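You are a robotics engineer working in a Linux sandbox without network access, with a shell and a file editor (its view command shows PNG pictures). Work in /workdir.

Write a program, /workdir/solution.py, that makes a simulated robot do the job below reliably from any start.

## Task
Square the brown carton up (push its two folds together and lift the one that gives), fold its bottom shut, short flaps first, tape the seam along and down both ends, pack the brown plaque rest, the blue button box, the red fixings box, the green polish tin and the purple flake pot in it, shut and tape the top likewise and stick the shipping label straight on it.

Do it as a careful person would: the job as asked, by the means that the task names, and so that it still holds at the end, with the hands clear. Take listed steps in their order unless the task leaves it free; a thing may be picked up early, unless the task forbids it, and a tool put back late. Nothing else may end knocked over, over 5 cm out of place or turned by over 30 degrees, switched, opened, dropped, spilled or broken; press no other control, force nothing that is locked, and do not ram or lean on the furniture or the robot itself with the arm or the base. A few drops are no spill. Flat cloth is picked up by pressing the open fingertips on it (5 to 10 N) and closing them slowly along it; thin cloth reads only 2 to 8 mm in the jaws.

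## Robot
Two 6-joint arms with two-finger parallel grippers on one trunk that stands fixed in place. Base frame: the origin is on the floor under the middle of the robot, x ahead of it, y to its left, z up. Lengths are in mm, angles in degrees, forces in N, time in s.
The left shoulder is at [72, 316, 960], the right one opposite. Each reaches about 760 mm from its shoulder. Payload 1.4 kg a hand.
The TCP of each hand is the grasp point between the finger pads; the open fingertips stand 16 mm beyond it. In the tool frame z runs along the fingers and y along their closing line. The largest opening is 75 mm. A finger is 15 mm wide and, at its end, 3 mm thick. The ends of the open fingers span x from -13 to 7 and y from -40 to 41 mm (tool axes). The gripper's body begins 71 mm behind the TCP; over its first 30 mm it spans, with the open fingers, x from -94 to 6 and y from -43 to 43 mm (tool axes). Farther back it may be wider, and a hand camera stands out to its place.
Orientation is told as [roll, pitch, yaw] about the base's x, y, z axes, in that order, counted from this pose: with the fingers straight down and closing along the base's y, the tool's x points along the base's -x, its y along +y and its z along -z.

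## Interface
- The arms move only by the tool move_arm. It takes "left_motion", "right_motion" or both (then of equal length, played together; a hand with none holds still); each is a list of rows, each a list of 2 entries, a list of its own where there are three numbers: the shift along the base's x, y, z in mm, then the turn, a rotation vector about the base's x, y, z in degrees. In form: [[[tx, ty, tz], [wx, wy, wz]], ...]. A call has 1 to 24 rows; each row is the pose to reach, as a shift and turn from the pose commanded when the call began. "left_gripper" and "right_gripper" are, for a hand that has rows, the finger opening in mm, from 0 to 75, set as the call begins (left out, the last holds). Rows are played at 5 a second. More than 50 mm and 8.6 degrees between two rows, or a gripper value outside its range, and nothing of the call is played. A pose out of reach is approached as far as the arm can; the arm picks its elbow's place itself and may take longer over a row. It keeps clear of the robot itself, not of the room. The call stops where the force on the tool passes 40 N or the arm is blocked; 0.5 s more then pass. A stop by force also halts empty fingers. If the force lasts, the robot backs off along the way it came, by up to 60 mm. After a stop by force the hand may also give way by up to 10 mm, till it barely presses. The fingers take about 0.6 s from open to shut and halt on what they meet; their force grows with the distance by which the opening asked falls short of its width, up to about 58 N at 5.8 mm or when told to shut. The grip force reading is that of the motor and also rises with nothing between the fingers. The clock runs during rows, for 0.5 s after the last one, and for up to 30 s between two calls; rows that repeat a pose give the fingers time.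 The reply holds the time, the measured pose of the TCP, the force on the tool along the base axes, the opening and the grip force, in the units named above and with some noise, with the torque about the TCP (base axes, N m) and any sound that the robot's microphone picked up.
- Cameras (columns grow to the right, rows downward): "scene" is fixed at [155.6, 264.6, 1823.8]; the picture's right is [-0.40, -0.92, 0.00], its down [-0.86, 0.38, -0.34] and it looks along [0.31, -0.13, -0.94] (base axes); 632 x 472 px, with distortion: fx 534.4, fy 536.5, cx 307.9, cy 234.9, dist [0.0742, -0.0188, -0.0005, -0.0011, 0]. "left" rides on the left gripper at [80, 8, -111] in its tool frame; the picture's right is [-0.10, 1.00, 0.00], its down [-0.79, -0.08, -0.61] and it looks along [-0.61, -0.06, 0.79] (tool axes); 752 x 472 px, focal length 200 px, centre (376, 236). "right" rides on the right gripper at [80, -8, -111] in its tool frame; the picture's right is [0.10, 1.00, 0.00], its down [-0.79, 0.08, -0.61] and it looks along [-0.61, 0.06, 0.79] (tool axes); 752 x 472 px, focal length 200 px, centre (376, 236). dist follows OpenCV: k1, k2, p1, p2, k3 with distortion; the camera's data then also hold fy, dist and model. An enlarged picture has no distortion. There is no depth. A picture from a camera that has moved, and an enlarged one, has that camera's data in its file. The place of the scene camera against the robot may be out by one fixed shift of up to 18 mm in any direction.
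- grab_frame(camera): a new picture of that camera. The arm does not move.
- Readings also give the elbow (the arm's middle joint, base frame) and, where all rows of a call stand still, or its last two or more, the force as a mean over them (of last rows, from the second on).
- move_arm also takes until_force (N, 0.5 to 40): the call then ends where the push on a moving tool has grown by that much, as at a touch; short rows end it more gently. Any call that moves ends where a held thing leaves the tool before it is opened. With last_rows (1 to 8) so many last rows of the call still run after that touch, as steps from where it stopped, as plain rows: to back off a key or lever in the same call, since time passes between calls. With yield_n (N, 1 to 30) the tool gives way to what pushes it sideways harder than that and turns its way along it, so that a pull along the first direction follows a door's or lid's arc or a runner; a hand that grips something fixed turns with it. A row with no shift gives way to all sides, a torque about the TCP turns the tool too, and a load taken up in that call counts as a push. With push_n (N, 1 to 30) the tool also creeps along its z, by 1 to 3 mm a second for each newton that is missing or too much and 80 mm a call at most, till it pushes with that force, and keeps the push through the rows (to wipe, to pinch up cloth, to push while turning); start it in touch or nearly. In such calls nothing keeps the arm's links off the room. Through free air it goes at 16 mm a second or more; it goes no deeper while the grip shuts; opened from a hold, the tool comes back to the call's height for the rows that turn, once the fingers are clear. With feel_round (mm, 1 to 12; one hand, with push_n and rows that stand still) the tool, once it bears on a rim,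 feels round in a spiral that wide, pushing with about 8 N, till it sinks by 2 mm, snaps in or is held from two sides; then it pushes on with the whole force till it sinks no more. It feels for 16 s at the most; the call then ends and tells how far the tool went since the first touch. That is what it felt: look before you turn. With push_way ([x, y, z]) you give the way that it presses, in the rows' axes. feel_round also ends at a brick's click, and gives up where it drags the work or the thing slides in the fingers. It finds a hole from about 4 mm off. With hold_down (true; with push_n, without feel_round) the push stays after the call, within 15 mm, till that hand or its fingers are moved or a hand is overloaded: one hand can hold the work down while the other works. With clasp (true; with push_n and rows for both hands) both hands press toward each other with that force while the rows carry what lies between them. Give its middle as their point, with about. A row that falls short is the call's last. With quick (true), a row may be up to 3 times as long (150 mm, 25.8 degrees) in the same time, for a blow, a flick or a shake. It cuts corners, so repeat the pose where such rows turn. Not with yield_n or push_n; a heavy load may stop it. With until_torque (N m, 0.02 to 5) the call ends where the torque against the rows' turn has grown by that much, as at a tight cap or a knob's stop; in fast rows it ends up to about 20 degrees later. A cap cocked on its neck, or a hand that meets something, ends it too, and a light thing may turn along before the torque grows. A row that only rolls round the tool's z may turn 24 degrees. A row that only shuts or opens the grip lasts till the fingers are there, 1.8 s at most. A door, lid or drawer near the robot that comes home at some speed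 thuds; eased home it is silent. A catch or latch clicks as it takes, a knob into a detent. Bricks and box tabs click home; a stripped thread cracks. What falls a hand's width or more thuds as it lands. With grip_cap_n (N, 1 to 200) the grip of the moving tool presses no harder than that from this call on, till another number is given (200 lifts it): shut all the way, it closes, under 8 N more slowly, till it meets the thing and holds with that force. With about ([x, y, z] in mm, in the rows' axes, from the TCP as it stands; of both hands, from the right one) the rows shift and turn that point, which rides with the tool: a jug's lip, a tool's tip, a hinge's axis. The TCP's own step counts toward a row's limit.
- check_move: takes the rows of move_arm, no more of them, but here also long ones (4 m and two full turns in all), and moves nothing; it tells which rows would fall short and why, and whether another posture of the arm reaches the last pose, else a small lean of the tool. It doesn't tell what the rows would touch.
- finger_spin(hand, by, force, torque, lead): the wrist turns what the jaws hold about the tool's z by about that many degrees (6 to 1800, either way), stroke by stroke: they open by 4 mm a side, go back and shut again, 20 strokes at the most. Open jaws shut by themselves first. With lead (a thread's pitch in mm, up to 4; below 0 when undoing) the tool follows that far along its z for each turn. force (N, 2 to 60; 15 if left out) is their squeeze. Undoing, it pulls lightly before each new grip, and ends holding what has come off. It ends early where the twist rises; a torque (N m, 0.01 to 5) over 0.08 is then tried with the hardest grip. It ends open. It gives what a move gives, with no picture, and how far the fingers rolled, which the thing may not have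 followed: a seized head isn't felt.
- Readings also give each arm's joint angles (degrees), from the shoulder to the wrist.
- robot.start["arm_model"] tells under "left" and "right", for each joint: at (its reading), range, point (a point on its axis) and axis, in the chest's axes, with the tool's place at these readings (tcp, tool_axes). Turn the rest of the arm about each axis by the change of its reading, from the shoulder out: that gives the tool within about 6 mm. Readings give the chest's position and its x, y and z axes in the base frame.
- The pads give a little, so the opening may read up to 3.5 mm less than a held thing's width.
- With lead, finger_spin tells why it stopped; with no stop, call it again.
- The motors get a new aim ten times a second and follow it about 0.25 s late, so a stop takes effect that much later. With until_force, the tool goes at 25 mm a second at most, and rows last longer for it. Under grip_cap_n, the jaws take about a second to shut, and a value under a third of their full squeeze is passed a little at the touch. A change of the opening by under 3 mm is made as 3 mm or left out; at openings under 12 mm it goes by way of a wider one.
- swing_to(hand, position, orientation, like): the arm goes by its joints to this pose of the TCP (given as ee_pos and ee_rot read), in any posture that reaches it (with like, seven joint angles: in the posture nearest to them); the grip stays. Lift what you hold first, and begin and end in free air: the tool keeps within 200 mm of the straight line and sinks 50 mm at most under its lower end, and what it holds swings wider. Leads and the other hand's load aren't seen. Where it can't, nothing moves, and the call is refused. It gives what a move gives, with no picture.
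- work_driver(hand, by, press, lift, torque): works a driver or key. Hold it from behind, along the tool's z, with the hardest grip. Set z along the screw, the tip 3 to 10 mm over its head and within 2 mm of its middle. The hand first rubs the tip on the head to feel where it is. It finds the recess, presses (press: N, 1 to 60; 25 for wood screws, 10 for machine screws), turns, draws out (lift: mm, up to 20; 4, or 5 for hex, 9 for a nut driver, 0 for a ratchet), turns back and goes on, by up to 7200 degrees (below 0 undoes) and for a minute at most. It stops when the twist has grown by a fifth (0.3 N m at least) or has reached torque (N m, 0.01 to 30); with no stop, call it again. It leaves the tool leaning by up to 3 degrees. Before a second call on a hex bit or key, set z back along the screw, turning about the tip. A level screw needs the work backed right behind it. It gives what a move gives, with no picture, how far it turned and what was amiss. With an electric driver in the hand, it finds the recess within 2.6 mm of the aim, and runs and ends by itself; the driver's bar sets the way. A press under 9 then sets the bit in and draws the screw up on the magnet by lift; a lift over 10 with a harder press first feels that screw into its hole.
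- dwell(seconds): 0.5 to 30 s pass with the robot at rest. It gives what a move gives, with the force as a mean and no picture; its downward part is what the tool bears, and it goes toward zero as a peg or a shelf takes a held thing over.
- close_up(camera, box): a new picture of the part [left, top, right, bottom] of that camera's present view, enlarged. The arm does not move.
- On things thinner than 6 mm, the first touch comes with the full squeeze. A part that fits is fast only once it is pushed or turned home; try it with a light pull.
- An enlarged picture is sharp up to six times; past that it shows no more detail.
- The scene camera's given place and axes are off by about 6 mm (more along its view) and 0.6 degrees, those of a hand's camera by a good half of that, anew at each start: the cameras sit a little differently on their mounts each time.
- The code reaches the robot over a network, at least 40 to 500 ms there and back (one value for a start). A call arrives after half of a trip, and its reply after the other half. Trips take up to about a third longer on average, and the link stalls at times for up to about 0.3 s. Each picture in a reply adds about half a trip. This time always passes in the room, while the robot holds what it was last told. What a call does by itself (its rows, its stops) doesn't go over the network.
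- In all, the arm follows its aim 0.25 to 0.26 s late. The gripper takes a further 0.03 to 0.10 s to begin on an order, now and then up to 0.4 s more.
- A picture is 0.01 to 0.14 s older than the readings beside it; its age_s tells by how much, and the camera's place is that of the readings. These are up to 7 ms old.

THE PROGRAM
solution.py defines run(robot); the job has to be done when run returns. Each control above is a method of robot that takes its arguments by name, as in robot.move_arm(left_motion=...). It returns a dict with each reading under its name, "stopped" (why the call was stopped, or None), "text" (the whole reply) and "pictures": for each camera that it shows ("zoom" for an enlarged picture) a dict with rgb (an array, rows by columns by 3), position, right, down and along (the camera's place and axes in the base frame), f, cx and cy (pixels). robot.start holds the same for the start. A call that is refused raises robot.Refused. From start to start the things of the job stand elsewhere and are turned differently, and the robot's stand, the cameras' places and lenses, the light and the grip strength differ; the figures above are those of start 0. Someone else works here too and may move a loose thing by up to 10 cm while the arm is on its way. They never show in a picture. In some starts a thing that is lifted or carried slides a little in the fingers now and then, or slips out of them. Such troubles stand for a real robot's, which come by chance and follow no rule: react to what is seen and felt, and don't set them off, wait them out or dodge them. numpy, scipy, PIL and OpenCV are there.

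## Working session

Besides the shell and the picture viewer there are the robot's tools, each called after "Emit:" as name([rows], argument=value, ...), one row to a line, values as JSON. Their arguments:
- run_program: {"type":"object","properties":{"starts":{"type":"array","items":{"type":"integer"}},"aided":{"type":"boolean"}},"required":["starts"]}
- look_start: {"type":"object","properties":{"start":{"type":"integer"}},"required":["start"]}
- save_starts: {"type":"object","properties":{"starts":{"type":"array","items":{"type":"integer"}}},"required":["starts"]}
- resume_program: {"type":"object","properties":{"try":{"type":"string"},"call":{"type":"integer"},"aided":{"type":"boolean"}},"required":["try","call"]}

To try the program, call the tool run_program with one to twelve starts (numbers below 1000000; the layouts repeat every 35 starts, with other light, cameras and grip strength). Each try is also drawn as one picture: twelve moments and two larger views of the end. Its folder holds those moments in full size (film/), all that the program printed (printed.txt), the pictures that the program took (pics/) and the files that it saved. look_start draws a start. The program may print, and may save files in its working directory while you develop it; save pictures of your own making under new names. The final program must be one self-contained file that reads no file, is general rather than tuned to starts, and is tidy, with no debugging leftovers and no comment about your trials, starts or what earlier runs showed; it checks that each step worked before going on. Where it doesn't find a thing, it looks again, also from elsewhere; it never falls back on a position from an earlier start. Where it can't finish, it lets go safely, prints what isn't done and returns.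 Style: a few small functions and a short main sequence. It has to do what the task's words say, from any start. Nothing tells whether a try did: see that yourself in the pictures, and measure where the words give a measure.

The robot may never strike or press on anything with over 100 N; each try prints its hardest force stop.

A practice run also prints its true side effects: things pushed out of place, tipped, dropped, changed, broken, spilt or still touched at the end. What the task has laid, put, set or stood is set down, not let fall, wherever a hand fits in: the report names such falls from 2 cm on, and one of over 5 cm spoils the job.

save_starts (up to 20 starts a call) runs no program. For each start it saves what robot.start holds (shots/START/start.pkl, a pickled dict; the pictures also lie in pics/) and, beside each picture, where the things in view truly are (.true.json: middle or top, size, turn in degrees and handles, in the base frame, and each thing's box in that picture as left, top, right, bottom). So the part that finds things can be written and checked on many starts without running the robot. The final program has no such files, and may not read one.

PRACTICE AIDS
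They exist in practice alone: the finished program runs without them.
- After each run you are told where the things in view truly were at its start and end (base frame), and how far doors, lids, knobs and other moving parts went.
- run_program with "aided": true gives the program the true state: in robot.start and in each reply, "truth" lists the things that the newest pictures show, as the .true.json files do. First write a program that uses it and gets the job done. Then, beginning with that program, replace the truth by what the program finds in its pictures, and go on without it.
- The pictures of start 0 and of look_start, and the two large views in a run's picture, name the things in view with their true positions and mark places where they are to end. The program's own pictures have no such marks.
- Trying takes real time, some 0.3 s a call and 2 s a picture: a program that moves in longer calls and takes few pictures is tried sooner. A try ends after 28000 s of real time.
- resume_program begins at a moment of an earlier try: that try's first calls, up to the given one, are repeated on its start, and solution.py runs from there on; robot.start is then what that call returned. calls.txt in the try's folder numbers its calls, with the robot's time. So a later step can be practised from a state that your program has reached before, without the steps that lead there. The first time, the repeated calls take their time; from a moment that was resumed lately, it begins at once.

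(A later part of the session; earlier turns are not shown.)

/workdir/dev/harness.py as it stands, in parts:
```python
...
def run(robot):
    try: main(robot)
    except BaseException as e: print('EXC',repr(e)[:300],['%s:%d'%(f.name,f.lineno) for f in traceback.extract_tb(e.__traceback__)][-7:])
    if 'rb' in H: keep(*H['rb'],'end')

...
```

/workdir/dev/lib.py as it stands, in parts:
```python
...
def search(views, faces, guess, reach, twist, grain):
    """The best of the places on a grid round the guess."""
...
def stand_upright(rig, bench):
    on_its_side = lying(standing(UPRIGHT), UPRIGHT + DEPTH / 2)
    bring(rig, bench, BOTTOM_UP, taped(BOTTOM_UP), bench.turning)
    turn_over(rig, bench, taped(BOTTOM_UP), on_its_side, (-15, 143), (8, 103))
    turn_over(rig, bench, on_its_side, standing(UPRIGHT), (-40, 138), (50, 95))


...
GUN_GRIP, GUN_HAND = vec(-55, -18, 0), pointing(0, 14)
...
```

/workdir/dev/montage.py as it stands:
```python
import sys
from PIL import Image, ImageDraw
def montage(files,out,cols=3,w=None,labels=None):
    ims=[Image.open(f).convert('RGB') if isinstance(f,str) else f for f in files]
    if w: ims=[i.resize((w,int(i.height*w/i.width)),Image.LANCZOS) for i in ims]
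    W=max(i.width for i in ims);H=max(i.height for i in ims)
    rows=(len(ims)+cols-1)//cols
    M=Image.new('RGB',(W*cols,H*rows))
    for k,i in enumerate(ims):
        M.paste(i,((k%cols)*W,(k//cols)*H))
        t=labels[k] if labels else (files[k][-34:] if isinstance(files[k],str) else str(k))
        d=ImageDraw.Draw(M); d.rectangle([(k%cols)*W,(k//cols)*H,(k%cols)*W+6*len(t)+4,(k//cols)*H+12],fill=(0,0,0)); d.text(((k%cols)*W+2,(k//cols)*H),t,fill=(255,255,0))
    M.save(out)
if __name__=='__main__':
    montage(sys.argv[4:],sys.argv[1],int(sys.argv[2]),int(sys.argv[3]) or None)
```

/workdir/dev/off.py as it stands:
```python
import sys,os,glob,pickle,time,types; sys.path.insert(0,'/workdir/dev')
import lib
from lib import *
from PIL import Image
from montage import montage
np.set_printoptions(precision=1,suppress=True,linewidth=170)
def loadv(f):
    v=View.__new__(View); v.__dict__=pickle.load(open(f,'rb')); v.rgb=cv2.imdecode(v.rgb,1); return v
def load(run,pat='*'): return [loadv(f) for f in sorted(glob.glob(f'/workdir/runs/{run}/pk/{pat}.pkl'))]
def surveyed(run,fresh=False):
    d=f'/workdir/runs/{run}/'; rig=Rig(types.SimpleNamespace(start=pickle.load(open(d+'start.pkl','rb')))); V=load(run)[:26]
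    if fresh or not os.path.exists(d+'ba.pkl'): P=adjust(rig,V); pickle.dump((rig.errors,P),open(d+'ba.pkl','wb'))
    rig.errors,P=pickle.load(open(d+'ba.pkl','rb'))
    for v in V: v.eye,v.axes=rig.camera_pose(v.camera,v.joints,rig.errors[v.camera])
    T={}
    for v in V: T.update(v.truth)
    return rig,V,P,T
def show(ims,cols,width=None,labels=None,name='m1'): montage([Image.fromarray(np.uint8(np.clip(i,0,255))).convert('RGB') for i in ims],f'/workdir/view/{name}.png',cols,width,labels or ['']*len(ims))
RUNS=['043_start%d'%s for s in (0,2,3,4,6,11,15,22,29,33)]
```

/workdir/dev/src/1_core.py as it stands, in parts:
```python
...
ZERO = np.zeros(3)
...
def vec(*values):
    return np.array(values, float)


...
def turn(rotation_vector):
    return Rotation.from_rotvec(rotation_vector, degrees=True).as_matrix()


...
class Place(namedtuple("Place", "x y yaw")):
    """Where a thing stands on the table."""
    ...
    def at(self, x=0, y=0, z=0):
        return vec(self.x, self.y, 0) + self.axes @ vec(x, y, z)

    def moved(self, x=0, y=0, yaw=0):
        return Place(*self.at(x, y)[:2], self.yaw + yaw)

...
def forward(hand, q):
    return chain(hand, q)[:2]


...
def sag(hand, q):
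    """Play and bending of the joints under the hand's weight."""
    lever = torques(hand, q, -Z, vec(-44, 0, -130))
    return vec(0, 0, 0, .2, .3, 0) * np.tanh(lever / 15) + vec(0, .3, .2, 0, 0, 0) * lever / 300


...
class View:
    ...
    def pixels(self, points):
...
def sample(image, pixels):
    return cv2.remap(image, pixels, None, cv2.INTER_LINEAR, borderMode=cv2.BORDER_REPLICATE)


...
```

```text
truly, at the start (base frame, mm): brown carton middle [386.0, 9.0, 742.0], turned -91.0 degrees; brown plaque rest middle [408.0, 269.0, 767.0], turned 93.0 degrees; brown carton inside top [341.0, 10.0, 828.0], turned -91.0 degrees; blue button box middle [650.0, 236.0, 769.0], turned 93.0 degrees; red fixings box middle [561.0, 317.0, 770.0], turned 93.0 degrees; green polish tin middle [485.0, 233.0, 766.0], turned 93.0 degrees; purple flake pot middle [563.0, 212.0, 774.0], turned 93.0 degrees; shipping label middle [406.0, -495.0, 830.0], turned -89.0 degrees; label feeder middle [432.0, -495.0, 792.0], turned -89.0 degrees; packing board middle [450.0, -423.0, 747.0], turned -89.0 degrees; red tape gun middle [448.0, -337.0, 784.0], turned 1.0 degrees; brown carton right bottom flap middle [291.0, -193.0, 745.0], turned to -0.0 degrees (shut 90.0, open 0.0); brown carton back bottom flap middle [288.0, -158.0, 752.0], turned to 0.0 degrees (shut 90.0, open 0.0); brown carton back wall middle [382.0, -160.0, 752.0], turned to 178.0 degrees (shut 90.0, open 0.0); brown carton back top flap middle [476.0, -162.0, 752.0], turned to 0.0 degrees (shut 90.0, open 0.0)
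truly, at the end (base frame, mm): brown carton middle [464.0, -137.0, 792.0], turned -172.0 degrees; brown plaque rest middle [486.0, -88.0, 759.0], turned 9.0 degrees; brown carton inside top [452.0, -51.0, 748.0], turned -172.0 degrees; blue button box middle [504.0, -20.0, 761.0], turned -174.0 degrees; red fixings box middle [379.0, -100.0, 762.0], turned -173.0 degrees; green polish tin middle [369.0, -40.0, 758.0], turned -75.0 degrees; purple flake pot middle [427.0, -37.0, 765.0], turned -64.0 degrees; shipping label middle [406.0, -495.0, 830.0], turned -89.0 degrees; brown carton right top flap middle [374.0, -62.0, 839.0], turned to 90.0 degrees (shut 90.0, open 0.0); brown carton front top flap middle [458.0, -94.0, 843.0], turned to 90.3 degrees (shut 90.0, open 0.0); red tape gun middle [460.0, -345.0, 784.0], turned -6.0 degrees; brown carton right wall middle [331.0, -69.0, 792.0], turned to 89.8 degrees (shut 90.0, open 0.0); brown carton back top flap middle [445.0, -8.0, 843.0], turned to 90.2 degrees (shut 90.0, open 0.0); label feeder middle [432.0, -495.0, 792.0], turned -89.0 degrees; packing board middle [451.0, -423.0, 747.0], turned -89.0 degrees; brown carton back wall middle [439.0, 35.0, 792.0], turned to 90.2 degrees (shut 90.0, open 0.0)
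truly, parts that move: brown carton right bottom flap turns from 90 (shut) to 0 (open) degrees: -0 at the start, -0 to 144.3 on the way, 89.7 at the end; brown carton back bottom flap turns from 90 (shut) to 0 (open) degrees: 0 at the start, 0 to 90.3 on the way, 90 at the end; brown carton back wall turns from 90 (shut) to 0 (open) degrees: 178 at the start, 45 to 178 on the way, 90.2 at the end; brown carton back top flap turns from 90 (shut) to 0 (open) degrees: 0 at the start, -0.3 to 90.3 on the way, 90.2 at the end; brown carton left top flap turns from 90 (shut) to 0 (open) degrees: 0 at the start, -79.4 to 137.2 on the way, 90 at the end; brown carton right top flap turns from 90 (shut) to 0 (open) degrees: -0 at the start, -75.9 to 135.2 on the way, 90 at the end; brown carton left wall turns from 90 (shut) to 0 (open) degrees: 2 at the start, 2 to 118.9 on the way, 89.8 at the end; brown carton right wall turns from 90 (shut) to 0 (open) degrees: 2 at the start, 2 to 135 on the way, 89.8 at the end

start 14: the program ran to its end; ended at 723 s after 347 calls; force stops 3, the hardest at 54 N; side effects: none; picture: runs/070_start14/film.png
truly, at the start (base frame, mm): brown carton middle [377.0, -25.0, 742.0], turned -90.0 degrees; brown plaque rest middle [433.0, 152.0, 767.0], turned 172.0 degrees; brown carton inside top [332.0, -25.0, 828.0], turned -90.0 degrees; blue button box middle [513.0, 383.0, 769.0], turned 172.0 degrees; red fixings box middle [416.0, 311.0, 770.0], turned 172.0 degrees; green polish tin middle [483.0, 220.0, 766.0], turned 172.0 degrees; purple flake pot middle [520.0, 293.0, 774.0], turned 172.0 degrees; shipping label middle [353.0, -535.0, 830.0], turned -94.0 degrees; brown carton front bottom flap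 middle [283.0, -25.0, 742.0], turned to 0.0 degrees (shut 90.0, open 0.0); brown carton left bottom flap middle [287.0, 10.0, 749.0], turned to 0.0 degrees (shut 90.0, open 0.0); brown carton back bottom flap middle [283.0, -195.0, 752.0], turned to 0.0 degrees (shut 90.0, open 0.0); brown carton left wall middle [377.0, 10.0, 749.0], turned to 2.0 degrees (shut 90.0, open 0.0); brown carton back wall middle [377.0, -195.0, 752.0], turned to 178.0 degrees (shut 90.0, open 0.0); brown carton right bottom flap middle [287.0, -230.0, 745.0], turned to -0.0 degrees (shut 90.0, open 0.0); brown carton right wall middle [377.0, -230.0, 745.0], turned to 2.0 degrees (shut 90.0, open 0.0); brown carton front top flap middle [471.0, -25.0, 742.0], turned to 0.0 degrees (shut 90.0, open 0.0)
truly, at the end (base frame, mm): brown carton middle [373.0, -146.0, 792.0], turned -102.0 degrees; brown plaque rest middle [448.0, 152.0, 767.0], turned -175.0 degrees; brown carton inside top [288.0, -129.0, 748.0], turned -102.0 degrees; blue button box middle [515.0, 390.0, 769.0], turned 172.0 degrees; red fixings box middle [372.0, -41.0, 778.0], turned 98.0 degrees; green polish tin middle [487.0, 228.0, 766.0], turned 172.0 degrees; purple flake pot middle [522.0, 300.0, 774.0], turned 172.0 degrees; shipping label middle [353.0, -535.0, 830.0], turned -94.0 degrees; brown carton right top flap middle [259.0, -276.0, 873.0], turned to -38.2 degrees (shut 90.0, open 0.0); brown carton front top flap middle [375.0, -146.0, 886.0], turned to -1.4 degrees (shut 90.0, open 0.0); brown carton back top flap middle [244.0, -123.0, 853.0], turned to 76.2 degrees (shut 90.0, open 0.0); brown carton right wall middle [264.0, -250.0, 792.0], turned to 88.9 degrees (shut 90.0, open 0.0); brown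 carton left top flap middle [318.0, 17.0, 872.0], turned to -41.0 degrees (shut 90.0, open 0.0); red tape gun middle [405.0, -381.0, 784.0], turned -5.0 degrees; brown carton right bottom flap middle [272.0, -207.0, 746.0], turned to 89.8 degrees (shut 90.0, open 0.0); brown carton back wall middle [203.0, -114.0, 793.0], turned to 91.1 degrees (shut 90.0, open 0.0)
truly, parts that move: brown carton front bottom flap turns from 90 (shut) to 0 (open) degrees: 0 at the start, -1.5 to 90.3 on the way, 90.1 at the end; brown carton left bottom flap turns from 90 (shut) to 0 (open) degrees: 0 at the start, 0 to 142.5 on the way, 89.8 at the end; brown carton back bottom flap turns from 90 (shut) to 0 (open) degrees: 0 at the start, -1.3 to 90.3 on the way, 89.9 at the end; brown carton left wall turns from 90 (shut) to 0 (open) degrees: 2 at the start, 2 to 118.7 on the way, 88.9 at the end; brown carton back wall turns from 90 (shut) to 0 (open) degrees: 178 at the start, 45 to 178 on the way, 91.1 at the end; brown carton right bottom flap turns from 90 (shut) to 0 (open) degrees: -0 at the start, -0 to 144.7 on the way, 89.8 at the end; brown carton right wall turns from 90 (shut) to 0 (open) degrees: 2 at the start, 2 to 135 on the way, 88.9 at the end; brown carton front top flap turns from 90 (shut) to 0 (open) degrees: 0 at the start, -5.5 to 1.8 on the way, -1.4 at the end

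start 19: the program ran to its end; ended at 494 s after 222 calls; force stops 0; side effects: none; picture: runs/070_start19/film.png
truly, at the start (base frame, mm): brown carton middle [344.0, 11.0, 742.0], turned -81.0 degrees; brown plaque rest middle [364.0, 461.0, 767.0], turned 33.0 degrees; brown carton inside top [300.0, 4.0, 828.0], turned -81.0 degrees; blue button box middle [458.0, 236.0, 769.0], turned 33.0 degrees; red fixings box middle [483.0, 353.0, 770.0], turned 33.0 degrees; green polish tin middle [372.0, 377.0, 766.0], turned 33.0 degrees; purple flake pot middle [393.0, 298.0, 774.0], turned 33.0 degrees; shipping label middle [355.0, -525.0, 830.0], turned -88.0 degrees; order board middle [427.0, 347.0, 747.0], turned 33.0 degrees; brown carton front bottom flap middle [252.0, -3.0, 742.0], turned to 0.0 degrees (shut 90.0, open 0.0); brown carton left bottom flap middle [250.0, 32.0, 749.0], turned to 0.0 degrees (shut 90.0, open 0.0); brown carton back bottom flap middle [277.0, -171.0, 752.0], turned to 0.0 degrees (shut 90.0, open 0.0); brown carton left wall middle [339.0, 46.0, 749.0], turned to 2.0 degrees (shut 90.0, open 0.0); brown carton back wall middle [370.0, -157.0, 752.0], turned to 178.0 degrees (shut 90.0, open 0.0); brown carton right bottom flap middle [287.0, -205.0, 745.0], turned to -0.0 degrees (shut 90.0, open 0.0); brown carton right wall middle [375.0, -192.0, 745.0], turned to 2.0 degrees (shut 90.0, open 0.0)
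truly, at the end (base frame, mm): brown carton middle [428.0, 67.0, 876.0], turned -167.0 degrees; brown plaque rest middle [364.0, 461.0, 767.0], turned 33.0 degrees; brown carton inside top [448.0, -17.0, 921.0], turned -167.0 degrees; blue button box middle [458.0, 236.0, 769.0], turned 33.0 degrees; red fixings box middle [483.0, 353.0, 770.0], turned 33.0 degrees; green polish tin middle [372.0, 377.0, 766.0], turned 33.0 degrees; purple flake pot middle [393.0, 298.0, 774.0], turned 33.0 degrees; shipping label middle [355.0, -525.0, 830.0], turned -88.0 degrees; brown carton right bottom flap middle [370.0, -37.0, 923.0], turned to 90.0 degrees (shut 90.0, open 0.0); brown carton back bottom flap middle [454.0, -60.0, 927.0], turned to 90.3 degrees (shut 90.0, open 0.0); brown carton back wall middle [464.0, -102.0, 876.0], turned to 91.3 degrees (shut 90.0, open 0.0); brown carton right wall middle [328.0, -46.0, 876.0], turned to 88.7 degrees (shut 90.0, open 0.0); brown carton front bottom flap middle [438.0, 25.0, 927.0], turned to 90.2 degrees (shut 90.0, open 0.0); red tape gun middle [394.0, -368.0, 784.0], turned 1.0 degrees; brown carton left bottom flap middle [522.0, 2.0, 923.0], turned to 90.0 degrees (shut 90.0, open 0.0); order board middle [427.0, 347.0, 747.0], turned 33.0 degrees
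truly, parts that move: brown carton front bottom flap turns from 90 (shut) to 0 (open) degrees: 0 at the start, 0 to 90.3 on the way, 90.2 at the end; brown carton left bottom flap turns from 90 (shut) to 0 (open) degrees: 0 at the start, 0 to 142.3 on the way, 90 at the end; brown carton back bottom flap turns from 90 (shut) to 0 (open) degrees: 0 at the start, 0 to 90.3 on the way, 90.3 at the end; brown carton left wall turns from 90 (shut) to 0 (open) degrees: 2 at the start, 2 to 117.5 on the way, 88.7 at the end; brown carton back wall turns from 90 (shut) to 0 (open) degrees: 178 at the start, 45 to 178 on the way, 91.3 at the end; brown carton right bottom flap turns from 90 (shut) to 0 (open) degrees: -0 at the start, -0 to 144.6 on the way, 90 at the end; brown carton right wall turns from 90 (shut) to 0 (open) degrees: 2 at the start, 2 to 135 on the way, 88.7 at the end; brown carton right top flap turns from 90 (shut) to 0 (open) degrees: -0 at the start, -0 to -0 on the way, -0 at the end
```

```bash
cd /workdir; ./L 'EXC|Giving|Backing|labelled' | sed 's/ (the readings are from after the stop)//; s/; the commanded pose is now the measured one//g; s/the force on the tool passed its limit at//g' | cut -c1-200; for s in 33 0 1 2 3 5 7 10 11 13 14 19; do echo -n "$s: "; grep -E '^==.*(take_gun|shut_|label)' runs/070_start$s/log.txt | awk '{printf "%s:%s ", $2, $NF}'; echo; done
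```

```text
## 070_start0
The carton is packed, taped and labelled.
## 070_start1
The carton is packed, taped and labelled.
## 070_start2
Backing off: stopped in row 7 (left hand): the arm was blocked (hand on something outside)
Giving up: stopped in row 2 (left hand):  49 N. Not done: shut and tape its bottom, stand it upright, pack it, shut and tape its top, label it.
EXC failed ['shut_and_tape:1088', '__exit__:162', 'backing_off:389', 'draw_back:394', 'move:333', 'play:313', 'check:318']
## 070_start3
Backing off: stopped in row 6 (left hand): the held thing left the tool
Backing off: stopped in row 9 (right hand): the held thing left the tool
Giving up: no whole strip of tape stays on the seam. Not done: shut and tape its top, label it.
EXC failed ['run:1311', 'g:1369', 'shut_top:1109', 'shut_and_tape:1393', 'shut_and_tape:1099']
## 070_start5
Giving up: the label is not to be seen. Not done: label it.
EXC failed ['run:1311', 'g:1369', 'label:1282', 'take_label:1253', 'locate:762']
## 070_start7
Backing off: a long flap has sprung up
Backing off: a long flap has sprung up
Backing off: a long flap has sprung up
Giving up: no whole strip of tape stays on the seam. Not done: shut and tape its top, label it.
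EXC failed ['run:1311', 'g:1369', 'shut_top:1109', 'shut_and_tape:1393', 'shut_and_tape:1099']
## 070_start10
Giving up: the label does not get onto the carton. Not done: label it.
EXC failed ['run:1311', 'g:1369', 'label:1287']
## 070_start11
Backing off: stopped in row 8 (right hand): the held thing left the tool
Giving up: a pose is out of reach. Not done: shut and tape its bottom, stand it upright, pack it, shut and tape its top, label it.
EXC failed ['shut_and_tape:1393', 'shut_and_tape:1096', 'see_carton:812', 'stand_back:566', 'swing:342', 'play:313', 'check:318']
## 070_start13
Backing off: stopped in row 16 (right hand):  48 N
Backing off: stopped in row 8 (right hand): the held thing left the tool
Giving up: a pose is out of reach. Not done: shut and tape its top, label it.
EXC failed ['shut_and_tape:1393', 'shut_and_tape:1096', 'see_carton:812', 'stand_back:566', 'swing:342', 'play:313', 'check:318']
## 070_start14
Backing off: stopped in row 16 (right hand):  54 N
Backing off: stopped in row 16 (left hand):  50 N
Backing off: stopped in row 15 (left hand):  41 N
Giving up: the brown plaque rest cannot be gripped. Not done: pack it, shut and tape its top, label it.
EXC failed ['run:1311', 'g:1369', 'pack:1239', 'pack_item:1224', 'g:1369', 'take_item:1201']
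## 070_start19
Backing off: a long flap has sprung up
Backing off: a long flap has sprung up
Backing off: a long flap has sprung up
Giving up: no whole strip of tape stays on the seam. Not done: shut and tape its bottom, stand it upright, pack it, shut and tape its top, label it.
EXC failed ['run:1311', 'g:1369', 'shut_bottom:1104', 'shut_and_tape:1393', 'shut_and_tape:1099']
## 070_start33
Backing off: stopped in row 6 (left hand):  40 N
Giving up: no whole strip of tape stays on the seam. Not done: shut and tape its top, label it.
EXC failed ['run:1311', 'g:1369', 'shut_top:1109', 'shut_and_tape:1393', 'shut_and_tape:1099']
15:15:40
33: 103:shut_bottom 149:take_gun 348:shut_top 394:take_gun 447:take_gun 507:take_gun 560:take_gun 
0: 91:shut_bottom 136:take_gun 318:shut_top 357:take_gun 407:label 
1: 84:shut_bottom 129:take_gun 321:shut_top 360:take_gun 413:take_gun 466:take_gun 516:label 
2: 84:shut_bottom 122:take_gun 
3: 84:shut_bottom 116:take_gun 312:shut_top 344:take_gun 413:take_gun 479:take_gun 538:take_gun 
5: 84:shut_bottom 115:take_gun 290:shut_top 322:take_gun 372:label 
7: 91:shut_bottom 136:take_gun 318:shut_top 364:take_gun 
10: 84:shut_bottom 123:take_gun 333:shut_top 372:take_gun 422:label 
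11: 91:shut_bottom 136:take_gun 
13: 102:shut_bottom 141:take_gun 329:shut_top 361:take_gun 414:take_gun 467:take_gun 527:take_gun 
14: 137:shut_bottom 175:take_gun 
19: 92:shut_bottom 130:take_gun 
```

```bash
cd /workdir; cat > T <<'E'
#!/usr/bin/env python
"""condensed tape attempts of the last batch (or run prefix)"""
import glob,re,sys
n=sys.argv[1] if sys.argv[1:] else sorted(glob.glob('/workdir/runs/*'))[-1].split('/')[-1][:3]
for d in sorted(glob.glob(f'/workdir/runs/{n}*'),key=lambda d:int(d.split('start')[1])):
    out=None; snd=''
    for l in open(d+'/log.txt'):
        if l.startswith('==') and 'take_gun' in l: out='%s %s:'%(d.split('start')[1],l.split()[1])
        if out is None: continue
        if 'NOTE' in l: snd=''.join(c for w,c in (('rip','r'),('snap','S'),('thud','T'),('left the tool','L'),('passed its','F'),('blocked','B'),('reach','O')) if w in l)
        elif l.startswith('    .'):
            if 'run_tape' in l or snd: out+=' '+(snd or '-')
            snd=''
        elif l.startswith('SEE') and 'carton' in l: print(out,'|',re.sub(r' off .*? s| cpu\d+| tilt 90| t\d+ carton',' ',l[4:].strip())); out=None
    if out: print(out)
E
chmod +x T; ./T
```

```text
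0 136: - - - r r - r - r S - - | 180  taped [450.7 -43.9 -79.7] 0.98  true [444 -48 876] yaw -171  bb90 fb90 lb90 rb90 rw87
0 357: - - - r r - r - r rS - - | 401  taped [446.8 -46.1 -78.2] 1.13  yaw -169  bt90 fb90 ft90 lt90 rt90 rw89
1 129: - - - r r - r - r S - - | 173  taped [447.2 -43.2 -83.2] 0.94  true [466 -34 876] yaw -171  bb90 bt1 fb90 lb90 rb90 rw87
1 360: - - - r r - r - rS rS - - | 404  taped [449.1 -39.9 -79.7] 1.07  true [468 -30 792] yaw -168  bt90 ft90 rt90 rw89
1 413: - - - r r - r - rS rS - - | 457  taped [449.7 -40.5 -79.7] 1.05  true [468 -30 792] yaw -168  bt90 ft90 rt90 rw89
1 466: - - - r r - r - r rS - - | 510  taped [449.7 -41.  -80.3] 1.04  true [469 -31 792] yaw -169  bt90 ft90 rt90 rw89
2 122: - - - - - B F TL
3 116: - - - r r - r - r S - - | 160  taped [448.4 -46.8 -79.9] 0.78  true [460 -39 876] yaw -168  bb90 fb90 lb90 rb90 rw89
3 344: - - - - - - L T | 376  50 [410.7  38.6 -77.4] 0.70  true [420  46 792] yaw -166  bt53 ft53 lt87 rt87
3 413: - - - r r - rS - rS rS - - | 463  taped [449.4 -43.3 -76.8] 0.75  true [460 -37 792] yaw -167  bt90 ft90 rt90 rw89
3 479: - - - r r - rS - rS rS - - | 529  taped [451.  -42.7 -78.8] 0.78  true [463 -37 792] yaw -169  bt90 ft90 rt90 rw89
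3 538: - - - r r - rS - rS rS - - | 588  90 [453.3 -46.8 -80.5] 0.72  true [464 -38 792] yaw -169  bt90 ft90 rt90 rw89
5 115: - - - r r - r - r S - - | 159  taped [447.3 -41.5 -77.8] 1.13  true [450 -49 876] yaw -169  bb90 fb90 lb90 rb90 rw89
5 322: - - - r r - r - r rS - - | 366  taped [447.3 -35.8 -76.9] 1.18  true [451 -43 792] yaw -169  bt90 ft90 rt90 rw89
7 136: - - - r r - r - r S - - | 180  taped [448.8 -40.5 -77.9] 1.07  true [438 -44 876] yaw -169  bb90 fb90 lb90 rb90 rw88
7 364: - - - r r - r - rS rS - - | 408  taped [447.8 -44.5 -78. ] 1.07  yaw -169  bt90 ft90 lt90 rt90 rw89
10 123: - - - r r - r - r S - - | 167  taped [450.6 -26.2 -76.9] 0.99  true [464 -48 876] yaw -171  bb90 bt1 fb90 lb90 rb90 rw88
10 372: - - - r r - r - r rS - - | 416  taped [450.1 -24.  -79.9] 1.13  yaw -173  bt90 ft90 lt90 rb89 rt90 rw89
11 136: L O
13 141: - - - r r - r - r S - - | 185  taped [450.  -43.3 -80. ] 0.98  true [448 -47 876] yaw -170  bb90 fb90 lb90 rb90 rw88
13 361: - - - r r - r - rS rS - - | 405  taped [450.7 -50.1 -79.3] 1.16  true [451 -52 792] yaw -170  bt90 ft90 lt90 rt90 rw89
13 414: - - - r r - r - rS rS - - | 458  taped [449.6 -52.4 -79.6] 1.14  true [452 -55 792] yaw -169  bt90 ft90 rt90 rw89
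13 467: - - - r r - r - rS rS - - | 511  taped [453.  -58.  -79.3] 0.99  true [454 -60 792] yaw -170  bt90 ft90 rt90 rw89
13 527: L O
14 175: - - - r r - r - r S - - | 219  taped [450.  -44.5 -80.7] 0.78  true [474 -37 876] yaw -169  bb90 fb90 ft1 lb90 rb90 rw88
19 130: - - - r r - r - r S - - | 174  78 [445.  -50.7 -80.4] 0.59  true [449 -31 876] yaw -166  bb90 fb90 lb90 rb90 rw88
33 149: - - - r r - r - r S - - | 193  taped [449.  -39.4 -78.9] 1.08  true [441 -38 876] yaw -168  bb90 bt1 fb90 lb90 rb90 rw88
33 394: - - - r r - r - rS rS - - | 438  taped [448.5 -46.3 -78. ] 1.06  yaw -167  bt90 fb90 ft90 lt90 rb89 rt90 rw89
33 447: - - - r r - r - rS rS - - | 491  taped [449.7 -45.7 -76.9] 1.08  yaw -167  bt90 fb90 ft90 lt90 rb89 rt90 rw89
33 507: - - - r r - r - rS rS - - | 551  taped [448.5 -48.4 -78.6] 1.14  yaw -168  bt90 fb90 ft90 lt90 rb89 rt90 rw89
33 560: - - - r r - r - rS rS - - | 604  taped [449.5 -51.9 -78.9] 1.15  yaw -168  bt90 fb90 ft90 lt90 rb89 rt90 rw89
```

```bash
cd /workdir/dev; grep -h -A8 TABS ../runs/070_start0/log.txt | grep -o "TABS near [0-9]*" | tr '\n' ' '; for s in 7:395 33:425 0:388 0:167; do grep -A9 "^    \. ${s#*:} " ../runs/070_start${s%:*}/log.txt >/dev/null; done; for s in 7:364 33:394 0:357 0:136; do echo "# $s"; awk -v n=${s#*:} '$1=="." && $2>n+20 && $2<n+28' ../runs/070_start${s%:*}/log.txt | cut -c7-140; done; python - <<'E'
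from off import *
ims=[]
for r,n in (('7',407),('33',437),('13',404),('1',403),('0',400),('5',365)):
    v=load('070_start'+r,'%03d_*'%n)[0]
    import pickle; ns,shapes,guess,reach,twist,st,pl,sc,name=pickle.load(open(f'/workdir/runs/070_start{r}/pk/{n+1:03d}.fit','rb'))
    s=Place(*pl).moved(yaw=90); g=np.array([[s.at(-124,y,z) for y in np.arange(70,-70,-.5)] for z in np.arange(115,0,-.5)])
    ims.append(sample(v.rgb,v.pixels(g)))
show(ims,6,250)
E
```

```text
TABS near 181 TABS near 185 TABS near 402 TABS near 406 # 7:364
386 t782 run_tape:1073 l [421   4 101] e[-9  2 -8] F[ 0  6 17] w0 r [306 -75  88] e[-6 -3 -5] F[ 0 -1 -3] w22
388 t784 run_tape:1074 l [408  -5  99] e[-22  -7 -10] F[ 6  4 15] w0 r [321 -75  62] e[ 4 -4  0] F[-9 -2 -1] w22
390 t786 run_tape:1075 l [408  -5  99] e[-22  -7 -10] F[ 4  2 14] w0 r [327 -64  67] e[10  7 20] F[-12   0  -1] w23
# 33:394
416 t907 run_tape:1073 l [420   5 102] e[-8  1 -7] F[-1  8 18] w0 r [305 -74  90] e[-5 -2 -3] F[ 0 -1 -3] w22
418 t910 run_tape:1074 l [409  -4  99] e[-18  -7 -10] F[ 6  5 16] w0 r [321 -74  63] e[ 6 -3  1] F[-7 -3 -2] w22
420 t913 run_tape:1075 l [410  -4 100] e[-18  -7  -9] F[ 4  4 17] w0 r [325 -63  68] e[10  8 21] F[-12   0   0] w23
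# 0:357
379 t823 run_tape:1073 l [419   1 101] e[-8  2 -8] F[ 0  6 17] w0 r [305 -75  90] e[-4  0 -3] F[ 0 -2 -3] w22
381 t826 run_tape:1074 l [407  -7 100] e[-20  -7  -9] F[ 7  4 17] w0 r [321 -78  64] e[ 7 -3  2] F[-6 -2 -1] w22
383 t828 run_tape:1075 l [407  -7 100] e[-20  -7  -9] F[ 6  3 17] w0 r [323 -67  64] e[ 9  7 17] F[-13  -3   1] w22
# 0:136
158 t355 run_tape:1073 l [425   2 185] e[-4 -2 -7] F[ 0  2 17] w0 r [302 -67 171] e[-6 -3 -5] F[ 1 -1 -2] w22
160 t358 run_tape:1074 l [422  -3 183] e[-7 -7 -9] F[ 8  5 17] w0 r [318 -67 151] e[ 6 -4  6] F[-6 -3 -1] w22
162 t361 run_tape:1075 l [422  -3 183] e[-7 -7 -9] F[ 6  5 17] w0 r [319 -60 146] e[ 6  3 16] F[-12  -2  -3] w22
```

View /workdir/view/m1.png

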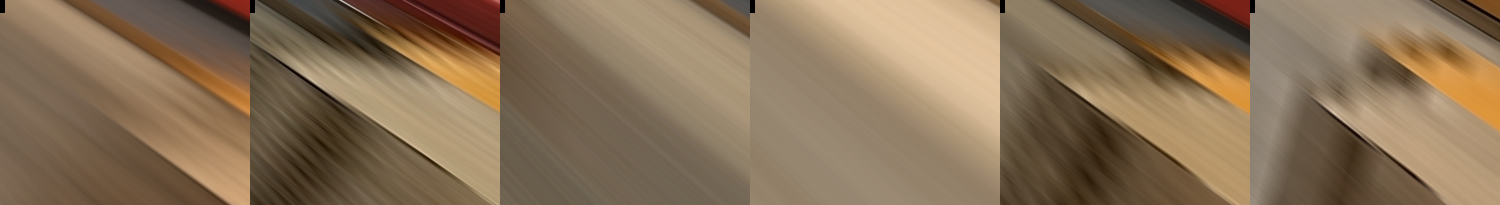

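```bash
cd /workdir/dev; cat > wall.py <<'E'
"""wall.py RUNPREFIX start:fitN[:floor] ...: near wall and top of the carton redrawn from the right camera"""
from off import *
ims=[];tops=[];L=[]
for a in sys.argv[2:]:
    r,n=a.split(':'); n=int(n); run=sys.argv[1]+'_start'+r
    v=load(run,'%03d_*'%n)[0]
    ns,shapes,guess,reach,twist,st,pl,sc,name=pickle.load(open(f'/workdir/runs/{run}/pk/{n:03d}.fit','rb'))
    top=list(shapes.values())[0][0][0][0,2]+4
    s=Place(*pl).moved(yaw=90); Yy=np.arange(90,-90,-.75)
    g=np.array([[s.at(x,y,top) for y in Yy] for x in np.arange(130,-124,-1.5)]+[[s.at(-124,y,top+z) for y in Yy] for z in np.arange(0,-100,-.75)])
    im=sample(v.rgb,v.pixels(g)); im[170::13,:6]=255; ims.append(im); L.append(a)
show(ims,min(6,len(ims)),240,L)
E
python wall.py 070 7:408 33:438 13:405 1:404 0:401 5:366 19:174 3:463 3:588 3:160 14:219 0:180
```

```text
(no output)
```

View /workdir/view/m1.png

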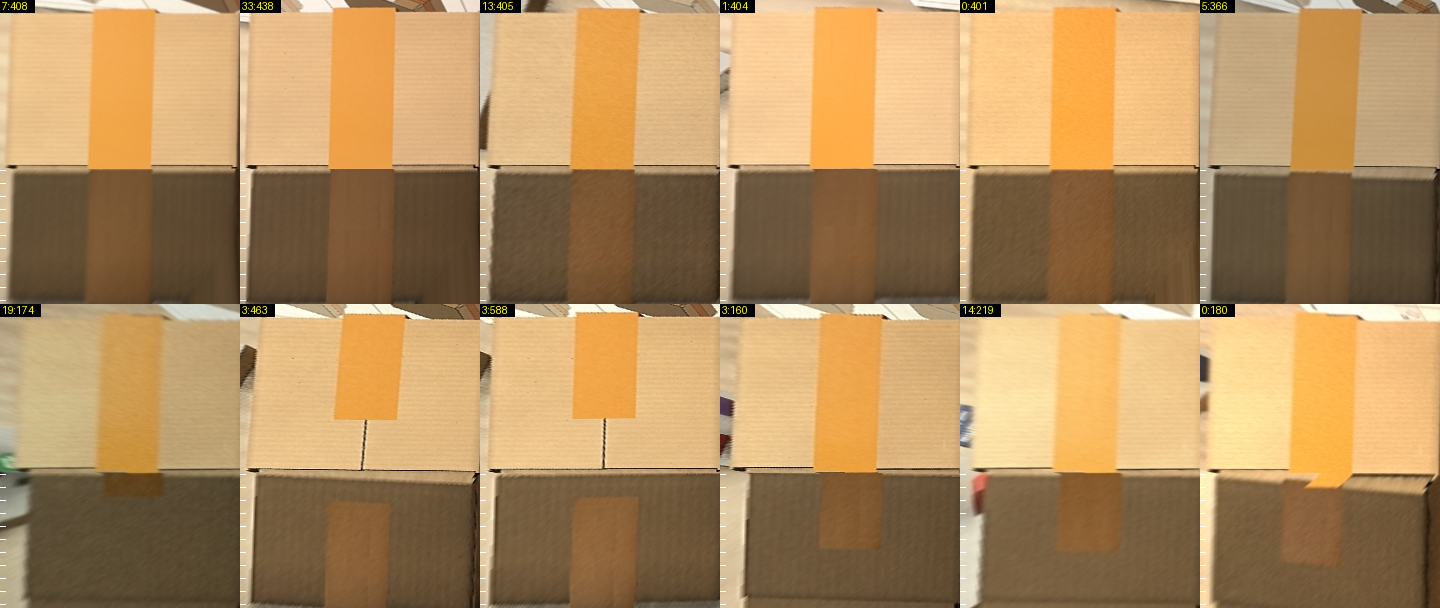

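```bash
cd /workdir/dev; for s in 3:413 19:130; do echo "# $s"; awk -v n=${s#*:} '($1=="."||$1=="SEE") && $2>n-1 && $2<n+30' ../runs/070_start${s%:*}/log.txt | sed 's/^    . //; s/run_tape://' | cut -c1-140; done;  echo; awk -v n=116 '$1=="." && $2>n+16 && $2<n+28' ../runs/070_start3/log.txt | cut -c7-140; python - <<'E'
from off import *
import re
ims=[];L=[]
for s in (33,0,1,3,5,7,10,13,14):
    t=open(f'/workdir/runs/070_start{s}/log.txt').read()
    for n in re.findall(r'TABS near (\d+)',t)[::2]:
        ims.append(load(f'070_start{s}','%03d_*'%(int(n)+2))[0].rgb); L.append(f'{s}:{n}')
show(ims,5,280,L)
E
```

```text
# 3:413
SEE 413 t922 carton 90 [447.7 -45.6 -78.2] off [-1.2  1.7  0.6] s0.83 cpu1 true [460 -37 792] yaw -167 tilt 90 bb90 bt88 fb90 ft90 lt90 rt90
414 t928 take_gun:1044 r [ 276 -368  215] e[-4  3  1] F[-1  0  2] w55
SEE 417 t928 tape gun lying [ 444.4 -240.8    6.8] off [108.2 115.6  10.7] s0.88 cpu2
418 t933 take_gun:1044 r [ 393 -263  213] e[ 1  2 -1] F[-3 -1 -2] w55
SEE 421 t933 tape gun lying [ 444.4 -241.4    6.4] off [ 0.  -0.5 -0.4] s1.15 cpu2
422 t938 take_gun:1047 r [ 389 -263   46] e[-3  2  2] F[0 0 3] w55
424 t941 take_gun:1048 r [ 391 -264   46] e[-1  1  2] F[1 1 3] w22
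425 t943 take_gun:1049 r [ 399 -267  245] e[ 7 -1  1] F[ 1  0 -6] w22
427 t948 1067 r [ 590 -240  146] e[ -1 -12  -6] F[-3  1 -5] w22
429 t950 1068 r [607 -16 156] e[ 8 -2  9] F[-3  0 -4] w22
431 t953 1069 l [438 -56  99] e[ -1  -1 -10] F[ 3  0 12] w0 r [596 -18  56] e[-1 -3  6] F[-5 -1 -4] w22
433 t958 1070 l [445 -52 100] e[ 6  4 -9] F[-5 -6 11] w0 r [579 -21  94] e[-1 -3 -3] F[-2  2 -5] w22
435 t963 1071 l [439 -56  99] e[  0   0 -10] F[ 2  1 12] w0 r [515 -37 117] e[18 -1 -2] F[ 5 -1  4] w22
437 t966 1072 l [418   3 100] e[-10   1  -9] F[ 0  4 16] w0
439 t972 1073 l [418   2 100] e[-10   1  -9] F[ 0  5 16] w0 r [307 -77 113] e[-4 -3 20] F[ 0 -1 -2] w22
441 t974 1073 l [418   2 100] e[-10   1  -9] F[-1  5 16] w0 r [306 -77  86] e[-4 -3 -7] F[ 0  0 -3] w22
# 19:130
SEE 130 t310 carton 90 [445.6 -47.9 -80.7] off [-2.9 -2.9 -1.7] s0.80 cpu1 true [452 -31 876] yaw -167 tilt 90 bb90 fb89 ft-1 lb90 rb90 rw88
131 t315 take_gun:1044 r [ 312 -390  215] e[-1  2  1] F[-1  0  0] w55
SEE 133 t315 tape gun lying [ 368.2 -377.1   -1.5] off [-0.6 -0.6  1.1] s1.45 cpu1
134 t319 take_gun:1047 r [ 310 -393   46] e[-2  1  2] F[-1  0  2] w55
135 t321 take_gun:1048 r [ 312 -394   46] e[-1  0  2] F[0 0 5] w22
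136 t324 take_gun:1049 r [ 319 -395  246] e[ 6 -2  2] F[ 2  0 -5] w22
138 t328 1067 r [ 580 -247  232] e[ -1 -11  -3] F[-4  2 -5] w22
140 t330 1068 r [603 -23 240] e[ 5  0 10] F[-5  1 -5] w22
142 t333 1069 l [439 -58 181] e[  2   0 -11] F[ 0  1 13] w0 r [595 -26 138] e[-1 -2  5] F[-6 -1 -5] w22
144 t337 1070 l [445 -52 182] e[  8   5 -10] F[-6 -1 12] w0 r [581 -26 177] e[ 2  0 -3] F[ 6  1 -6] w22
146 t342 1071 l [439 -58 180] e[  2  -1 -12] F[ 2  3 14] w0 r [509 -40 196] e[14  0 -6] F[ 4 -1  5] w22
148 t345 1072 l [422   1 182] e[ -6   1 -10] F[ 0  2 15] w0
150 t351 1073 l [422   0 181] e[ -6   1 -11] F[ 0  2 14] w0 r [303 -73 196] e[-5 -2 20] F[ 2 -1 -3] w22
152 t352 1073 l [422   0 181] e[ -6   1 -11] F[ 0  1 14] w0 r [305 -74 174] e[-3 -3 -2] F[ 0 -1 -2] w22
154 t355 1074 l [417  -5 179] e[-10  -5 -13] F[ 8  5 17] w0 r [319 -74 151] e[ 7 -5  6] F[-7 -2 -2] w22
156 t358 1075 l [417  -5 178] e[-10  -5 -14] F[ 7  6 14] w0 r [320 -68 141] e[ 8  2 11] F[-13  -2  -2] w22
158 t361 1076 l [422  -1 181] e[ -6  -1 -11] F[-1  1 13] w0 r [290 -74 221] e[-1 -1  1] F[ 0  0 -6] w22

134 t336 run_tape:1072 l [428   1 183] e[-5 -1 -9] F[-1  2 16] w0
136 t342 run_tape:1073 l [428   1 184] e[-5 -2 -8] F[ 0  3 15] w0 r [307 -70 187] e[-6 -2 11] F[ 0 -1 -3] w22
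138 t344 run_tape:1073 l [428   1 184] e[-5 -2 -8] F[-1  3 16] w0 r [308 -68 172] e[-6  0 -4] F[ 0 -1 -3] w22
140 t347 run_tape:1074 l [424  -5 182] e[ -9  -8 -10] F[ 5  5 17] w0 r [319 -72 146] e[ 1 -4  1] F[-6 -1 -1] w22
142 t350 run_tape:1075 l [424  -5 181] e[ -9  -8 -11] F[ 6  3 15] w0 r [324 -58 155] e[ 5  9 25] F[-12   0   0] w23
```

View /workdir/view/m1.png

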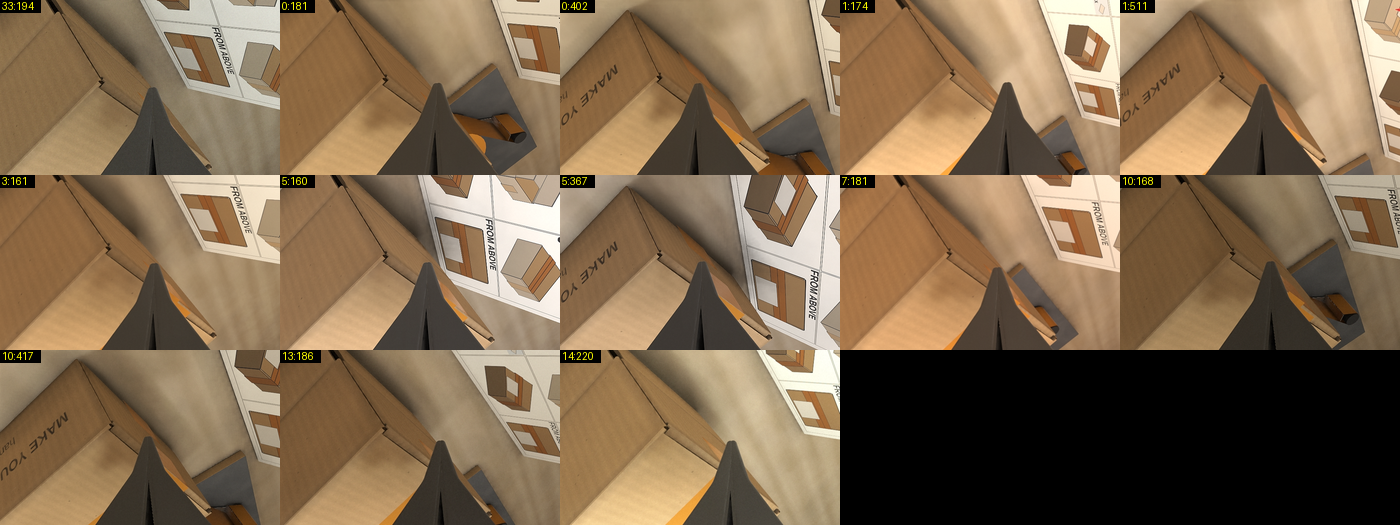

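```bash
cd /workdir/dev; cat > tabs.py <<'E'
"""tabs.py RUNPREFIX: both bottom tabs (far above, near below) when the carton has been turned back"""
from off import *
import re
ims=[];L=[]
for d in sorted(glob.glob(f'/workdir/runs/{sys.argv[1]}_*')):
    t=open(d+'/log.txt').read(); run=d.split('/')[-1]
    m=re.search(r'== \d+ .*stand_upright(?:.|\n)*?== (\d+) .*turn_over',t)
    if not m: continue
    n=int(m[1]); pl=Place(*pickle.load(open(f'{d}/pk/{n:03d}.fit','rb'))[6]); P=[]
    for k,s in ((n-1,1),(n,-1)):
        v=load(run,'%03d_*'%k)[0]; g=np.array([[pl.at(x,124*s,190+z) for x in np.arange(60,-60,-.75)] for z in np.arange(10,-90,-.75)])
        im=sample(v.rgb,v.pixels(g)).astype(float); im=np.clip((im/np.median(im[30:],(0,1))-1)*200+128,0,255); im[13::13,:6]=255; P.append(im)
    ims.append(np.vstack(P)); L.append(run[9:])
show(ims,min(12,len(ims)),125,L)
E
python tabs.py 070
```

```text
(no output)
```

View /workdir/view/m1.png

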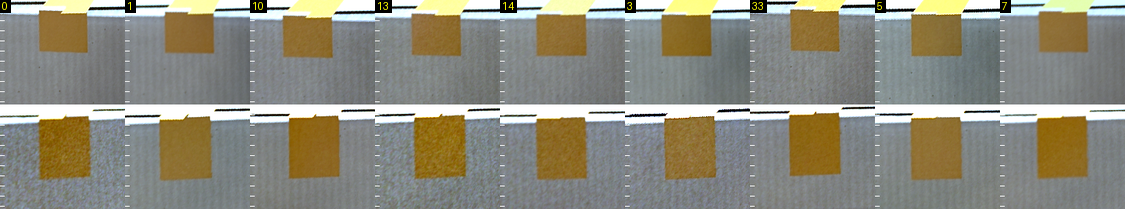

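```bash
cd /workdir/dev; cat > gun.py <<'E'
from off import *
import re
def ctx(run):
    d=pickle.load(open(f'/workdir/runs/{run}/state_40.pkl','rb'))[0]
    eye,frame=d['mount']['right']; e=d['errors']['right']; return eye+e[6:9],turn(e[9:])@frame,e
def attempts(run):
    t=open(f'/workdir/runs/{run}/log.txt').read(); return [[int(n) for n in re.findall(r'GUN (\d+)',p)] for p in re.split(r'== \d+ .*take_gun',t)[1:]]
def meas(v,eye,frame):
    v.eye,v.axes=ZERO,GUN_HAND@frame; eye=GUN_HAND@eye
    A=np.arange(-.5,.8,.01); fan=np.array([vec(a,0,-1) for a in A])
    rgb=sample(v.rgb,v.pixels(fan[:,None]+np.linspace(-.2,.45,261)[:,None]*Y)).astype(float)
    red=rgb[...,0]>1.9*rgb[...,1]; w=red.sum(1)/400
    if (w>.12).sum()<15: return None,rgb
    i=np.argmax(w>.12); k=np.arange(i+20,len(A)); 
    if len(k)<5: return None,rgb
    c=np.polyfit(A[k],w[k]/21.5,1)   # 1/depth = c0*a+c1 : line c0*x+c1*d=1
    return (A[i],1/np.hypot(*c),np.degrees(np.arctan2(c[0],c[1])),*eye[[0,2]]),rgb
if __name__=='__main__':
  for s in sys.argv[2:]:
    run=sys.argv[1]+'_start'+s; eye,frame,e=ctx(run)
    for N in attempts(run)[:3]:
        out=''
        for j in (0,1,2,5,9,12):
            if j>=len(N): break
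            v=load(run,'%03d_*'%N[j])[0]; m,_=meas(v,eye,frame); tcp,tool=forward('right',v.joints+e[:6]+sag('right',v.joints)); g=tool@GUN_HAND.T
            out+=' | '+('%.2f %.0f %+.1f'%m[:3] if m else 'none')+(' sl%.0f'%np.degrees(np.arcsin(-g[2,0])) if j==9 else '')
        print(s,N[:1],(GUN_HAND@eye)[[0,2]].round(),out)
E
python gun.py 070 0 1 2 3 5 7 10 11 13 14 19 33
```

```text
0 [143] [-102.   87.]  | 0.13 75 -2.4 | 0.11 77 -3.1 | 0.10 77 -2.4 | 0.12 76 -2.8 | 0.10 75 -3.5 sl39 | 0.14 79 -1.8
0 [364] [-102.   87.]  | 0.12 75 -3.1 | 0.09 77 -3.8 | 0.09 77 -3.4 | 0.09 77 -3.0 | 0.09 75 -3.9 sl41 | 0.10 77 -4.1
1 [136] [-108.   90.]  | 0.20 77 -3.9 | 0.16 79 -3.2 | 0.16 80 -2.4 | 0.20 78 -4.6 | 0.16 78 -1.8 sl39 | 0.17 81 -1.8
1 [367] [-108.   90.]  | 0.19 78 -3.3 | 0.15 80 -3.0 | 0.16 80 -2.4 | 0.16 80 -2.7 | 0.16 78 -3.3 sl42 | 0.16 81 -2.7
1 [420] [-108.   90.]  | 0.19 78 -4.5 | 0.15 81 -2.9 | 0.16 81 -2.7 | 0.16 80 -3.9 | 0.16 79 -2.8 sl42 | 0.16 81 -3.0
2 [129] [-112.   91.]  | 0.40 67 +57.4 | 0.40 68 +64.4 | 0.40 37 +97.1 | 0.45 58 +77.9 | none sl46 | none
3 [123] [-100.   84.]  | 0.11 71 -3.0 | 0.09 72 -1.8 | 0.09 73 -0.7 | 0.09 72 -2.6 | 0.16 70 -2.2 sl41 | 0.16 73 -0.8
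3 [351] [-100.   84.]  | 0.24 44 -18.6 | 0.25 38 +89.4 | 0.35 18 +110.0 | 0.26 65 +64.5 | none sl57 | none
3 [415] [-100.   84.]  | none | none | 0.12 85 -3.9 | 0.11 90 -2.2 | 0.12 93 +0.8 sl49 | 0.12 89 -1.8
5 [122] [-103.   82.]  | 0.12 73 -2.2 | 0.11 74 -2.2 | 0.11 74 -2.5 | 0.12 73 -4.1 | 0.12 72 -2.4 sl40 | 0.14 76 -1.1
5 [329] [-103.   82.]  | 0.12 70 -2.5 | 0.10 71 -2.5 | 0.09 73 +0.8 | 0.09 69 -4.0 | 0.10 67 -3.9 sl41 | 0.10 69 -3.4
7 [143] [-101.   89.]  | 0.09 78 -4.1 | 0.07 82 -3.7 | 0.07 82 -2.6 | 0.09 86 +6.9 | 0.07 78 -4.8 sl40 | 0.08 82 -3.7
7 [371] [-101.   89.]  | 0.10 77 -3.0 | 0.08 80 -3.3 | 0.08 78 -4.4 | 0.08 77 -4.6 | 0.08 75 -6.3 sl42 | 0.08 79 -4.1
10 [130] [-101.   85.]  | 0.09 74 -4.4 | 0.07 76 -2.0 | 0.07 76 -2.3 | 0.09 76 -2.7 | 0.08 75 -2.6 sl39 | 0.10 78 -1.3
10 [379] [-101.   85.]  | 0.12 76 -3.2 | 0.13 79 -2.0 | 0.09 79 -2.2 | 0.10 78 -2.0 | 0.10 77 -3.0 sl42 | 0.13 80 -1.1
11 [143] [-100.   86.]  | 0.47 7 -52.4 | 0.47 7 -52.3 | 0.40 62 -53.7 | none
13 [148] [-102.   87.]  | 0.14 74 -2.9 | 0.11 76 -1.9 | 0.11 76 -1.8 | 0.13 75 -3.1 | 0.11 74 -2.3 sl40 | 0.11 77 -2.1
13 [368] [-102.   87.]  | 0.11 74 -2.9 | 0.09 74 -3.4 | 0.09 75 -3.0 | 0.09 74 -4.1 | 0.09 73 -3.5 sl42 | 0.09 75 -2.8
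13 [421] [-102.   87.]  | 0.11 75 -3.0 | 0.09 76 -2.8 | 0.09 77 -2.4 | 0.09 75 -4.3 | 0.09 75 -2.9 sl42 | 0.14 77 -2.0
14 [182] [-104.   87.]  | 0.13 76 -3.0 | 0.10 78 -2.8 | 0.10 79 -2.1 | 0.11 78 -2.4 | 0.10 76 -1.8 sl39 | 0.11 79 -2.7
19 [137] [-104.   85.]  | 0.12 76 -3.1 | 0.10 77 -3.9 | 0.09 77 -3.2 | 0.10 78 -1.2 | 0.10 73 -5.5 sl39 | 0.10 77 -3.7
33 [156] [-107.   88.]  | 0.19 64 -10.6 | 0.15 75 -1.8 | 0.15 76 +1.8 | 0.15 77 +2.6 | 0.16 73 -1.9 sl40 | 0.16 76 -0.9
33 [401] [-107.   88.]  | 0.17 71 -4.4 | 0.13 75 -1.8 | 0.13 74 -2.3 | 0.13 75 -1.2 | 0.14 73 -3.1 sl41 | 0.14 77 -0.4
33 [454] [-107.   88.]  | 0.17 70 -5.5 | 0.13 74 -2.1 | 0.13 74 -1.8 | 0.13 74 -2.5 | 0.14 73 -2.6 sl41 | 0.13 76 -0.6
```

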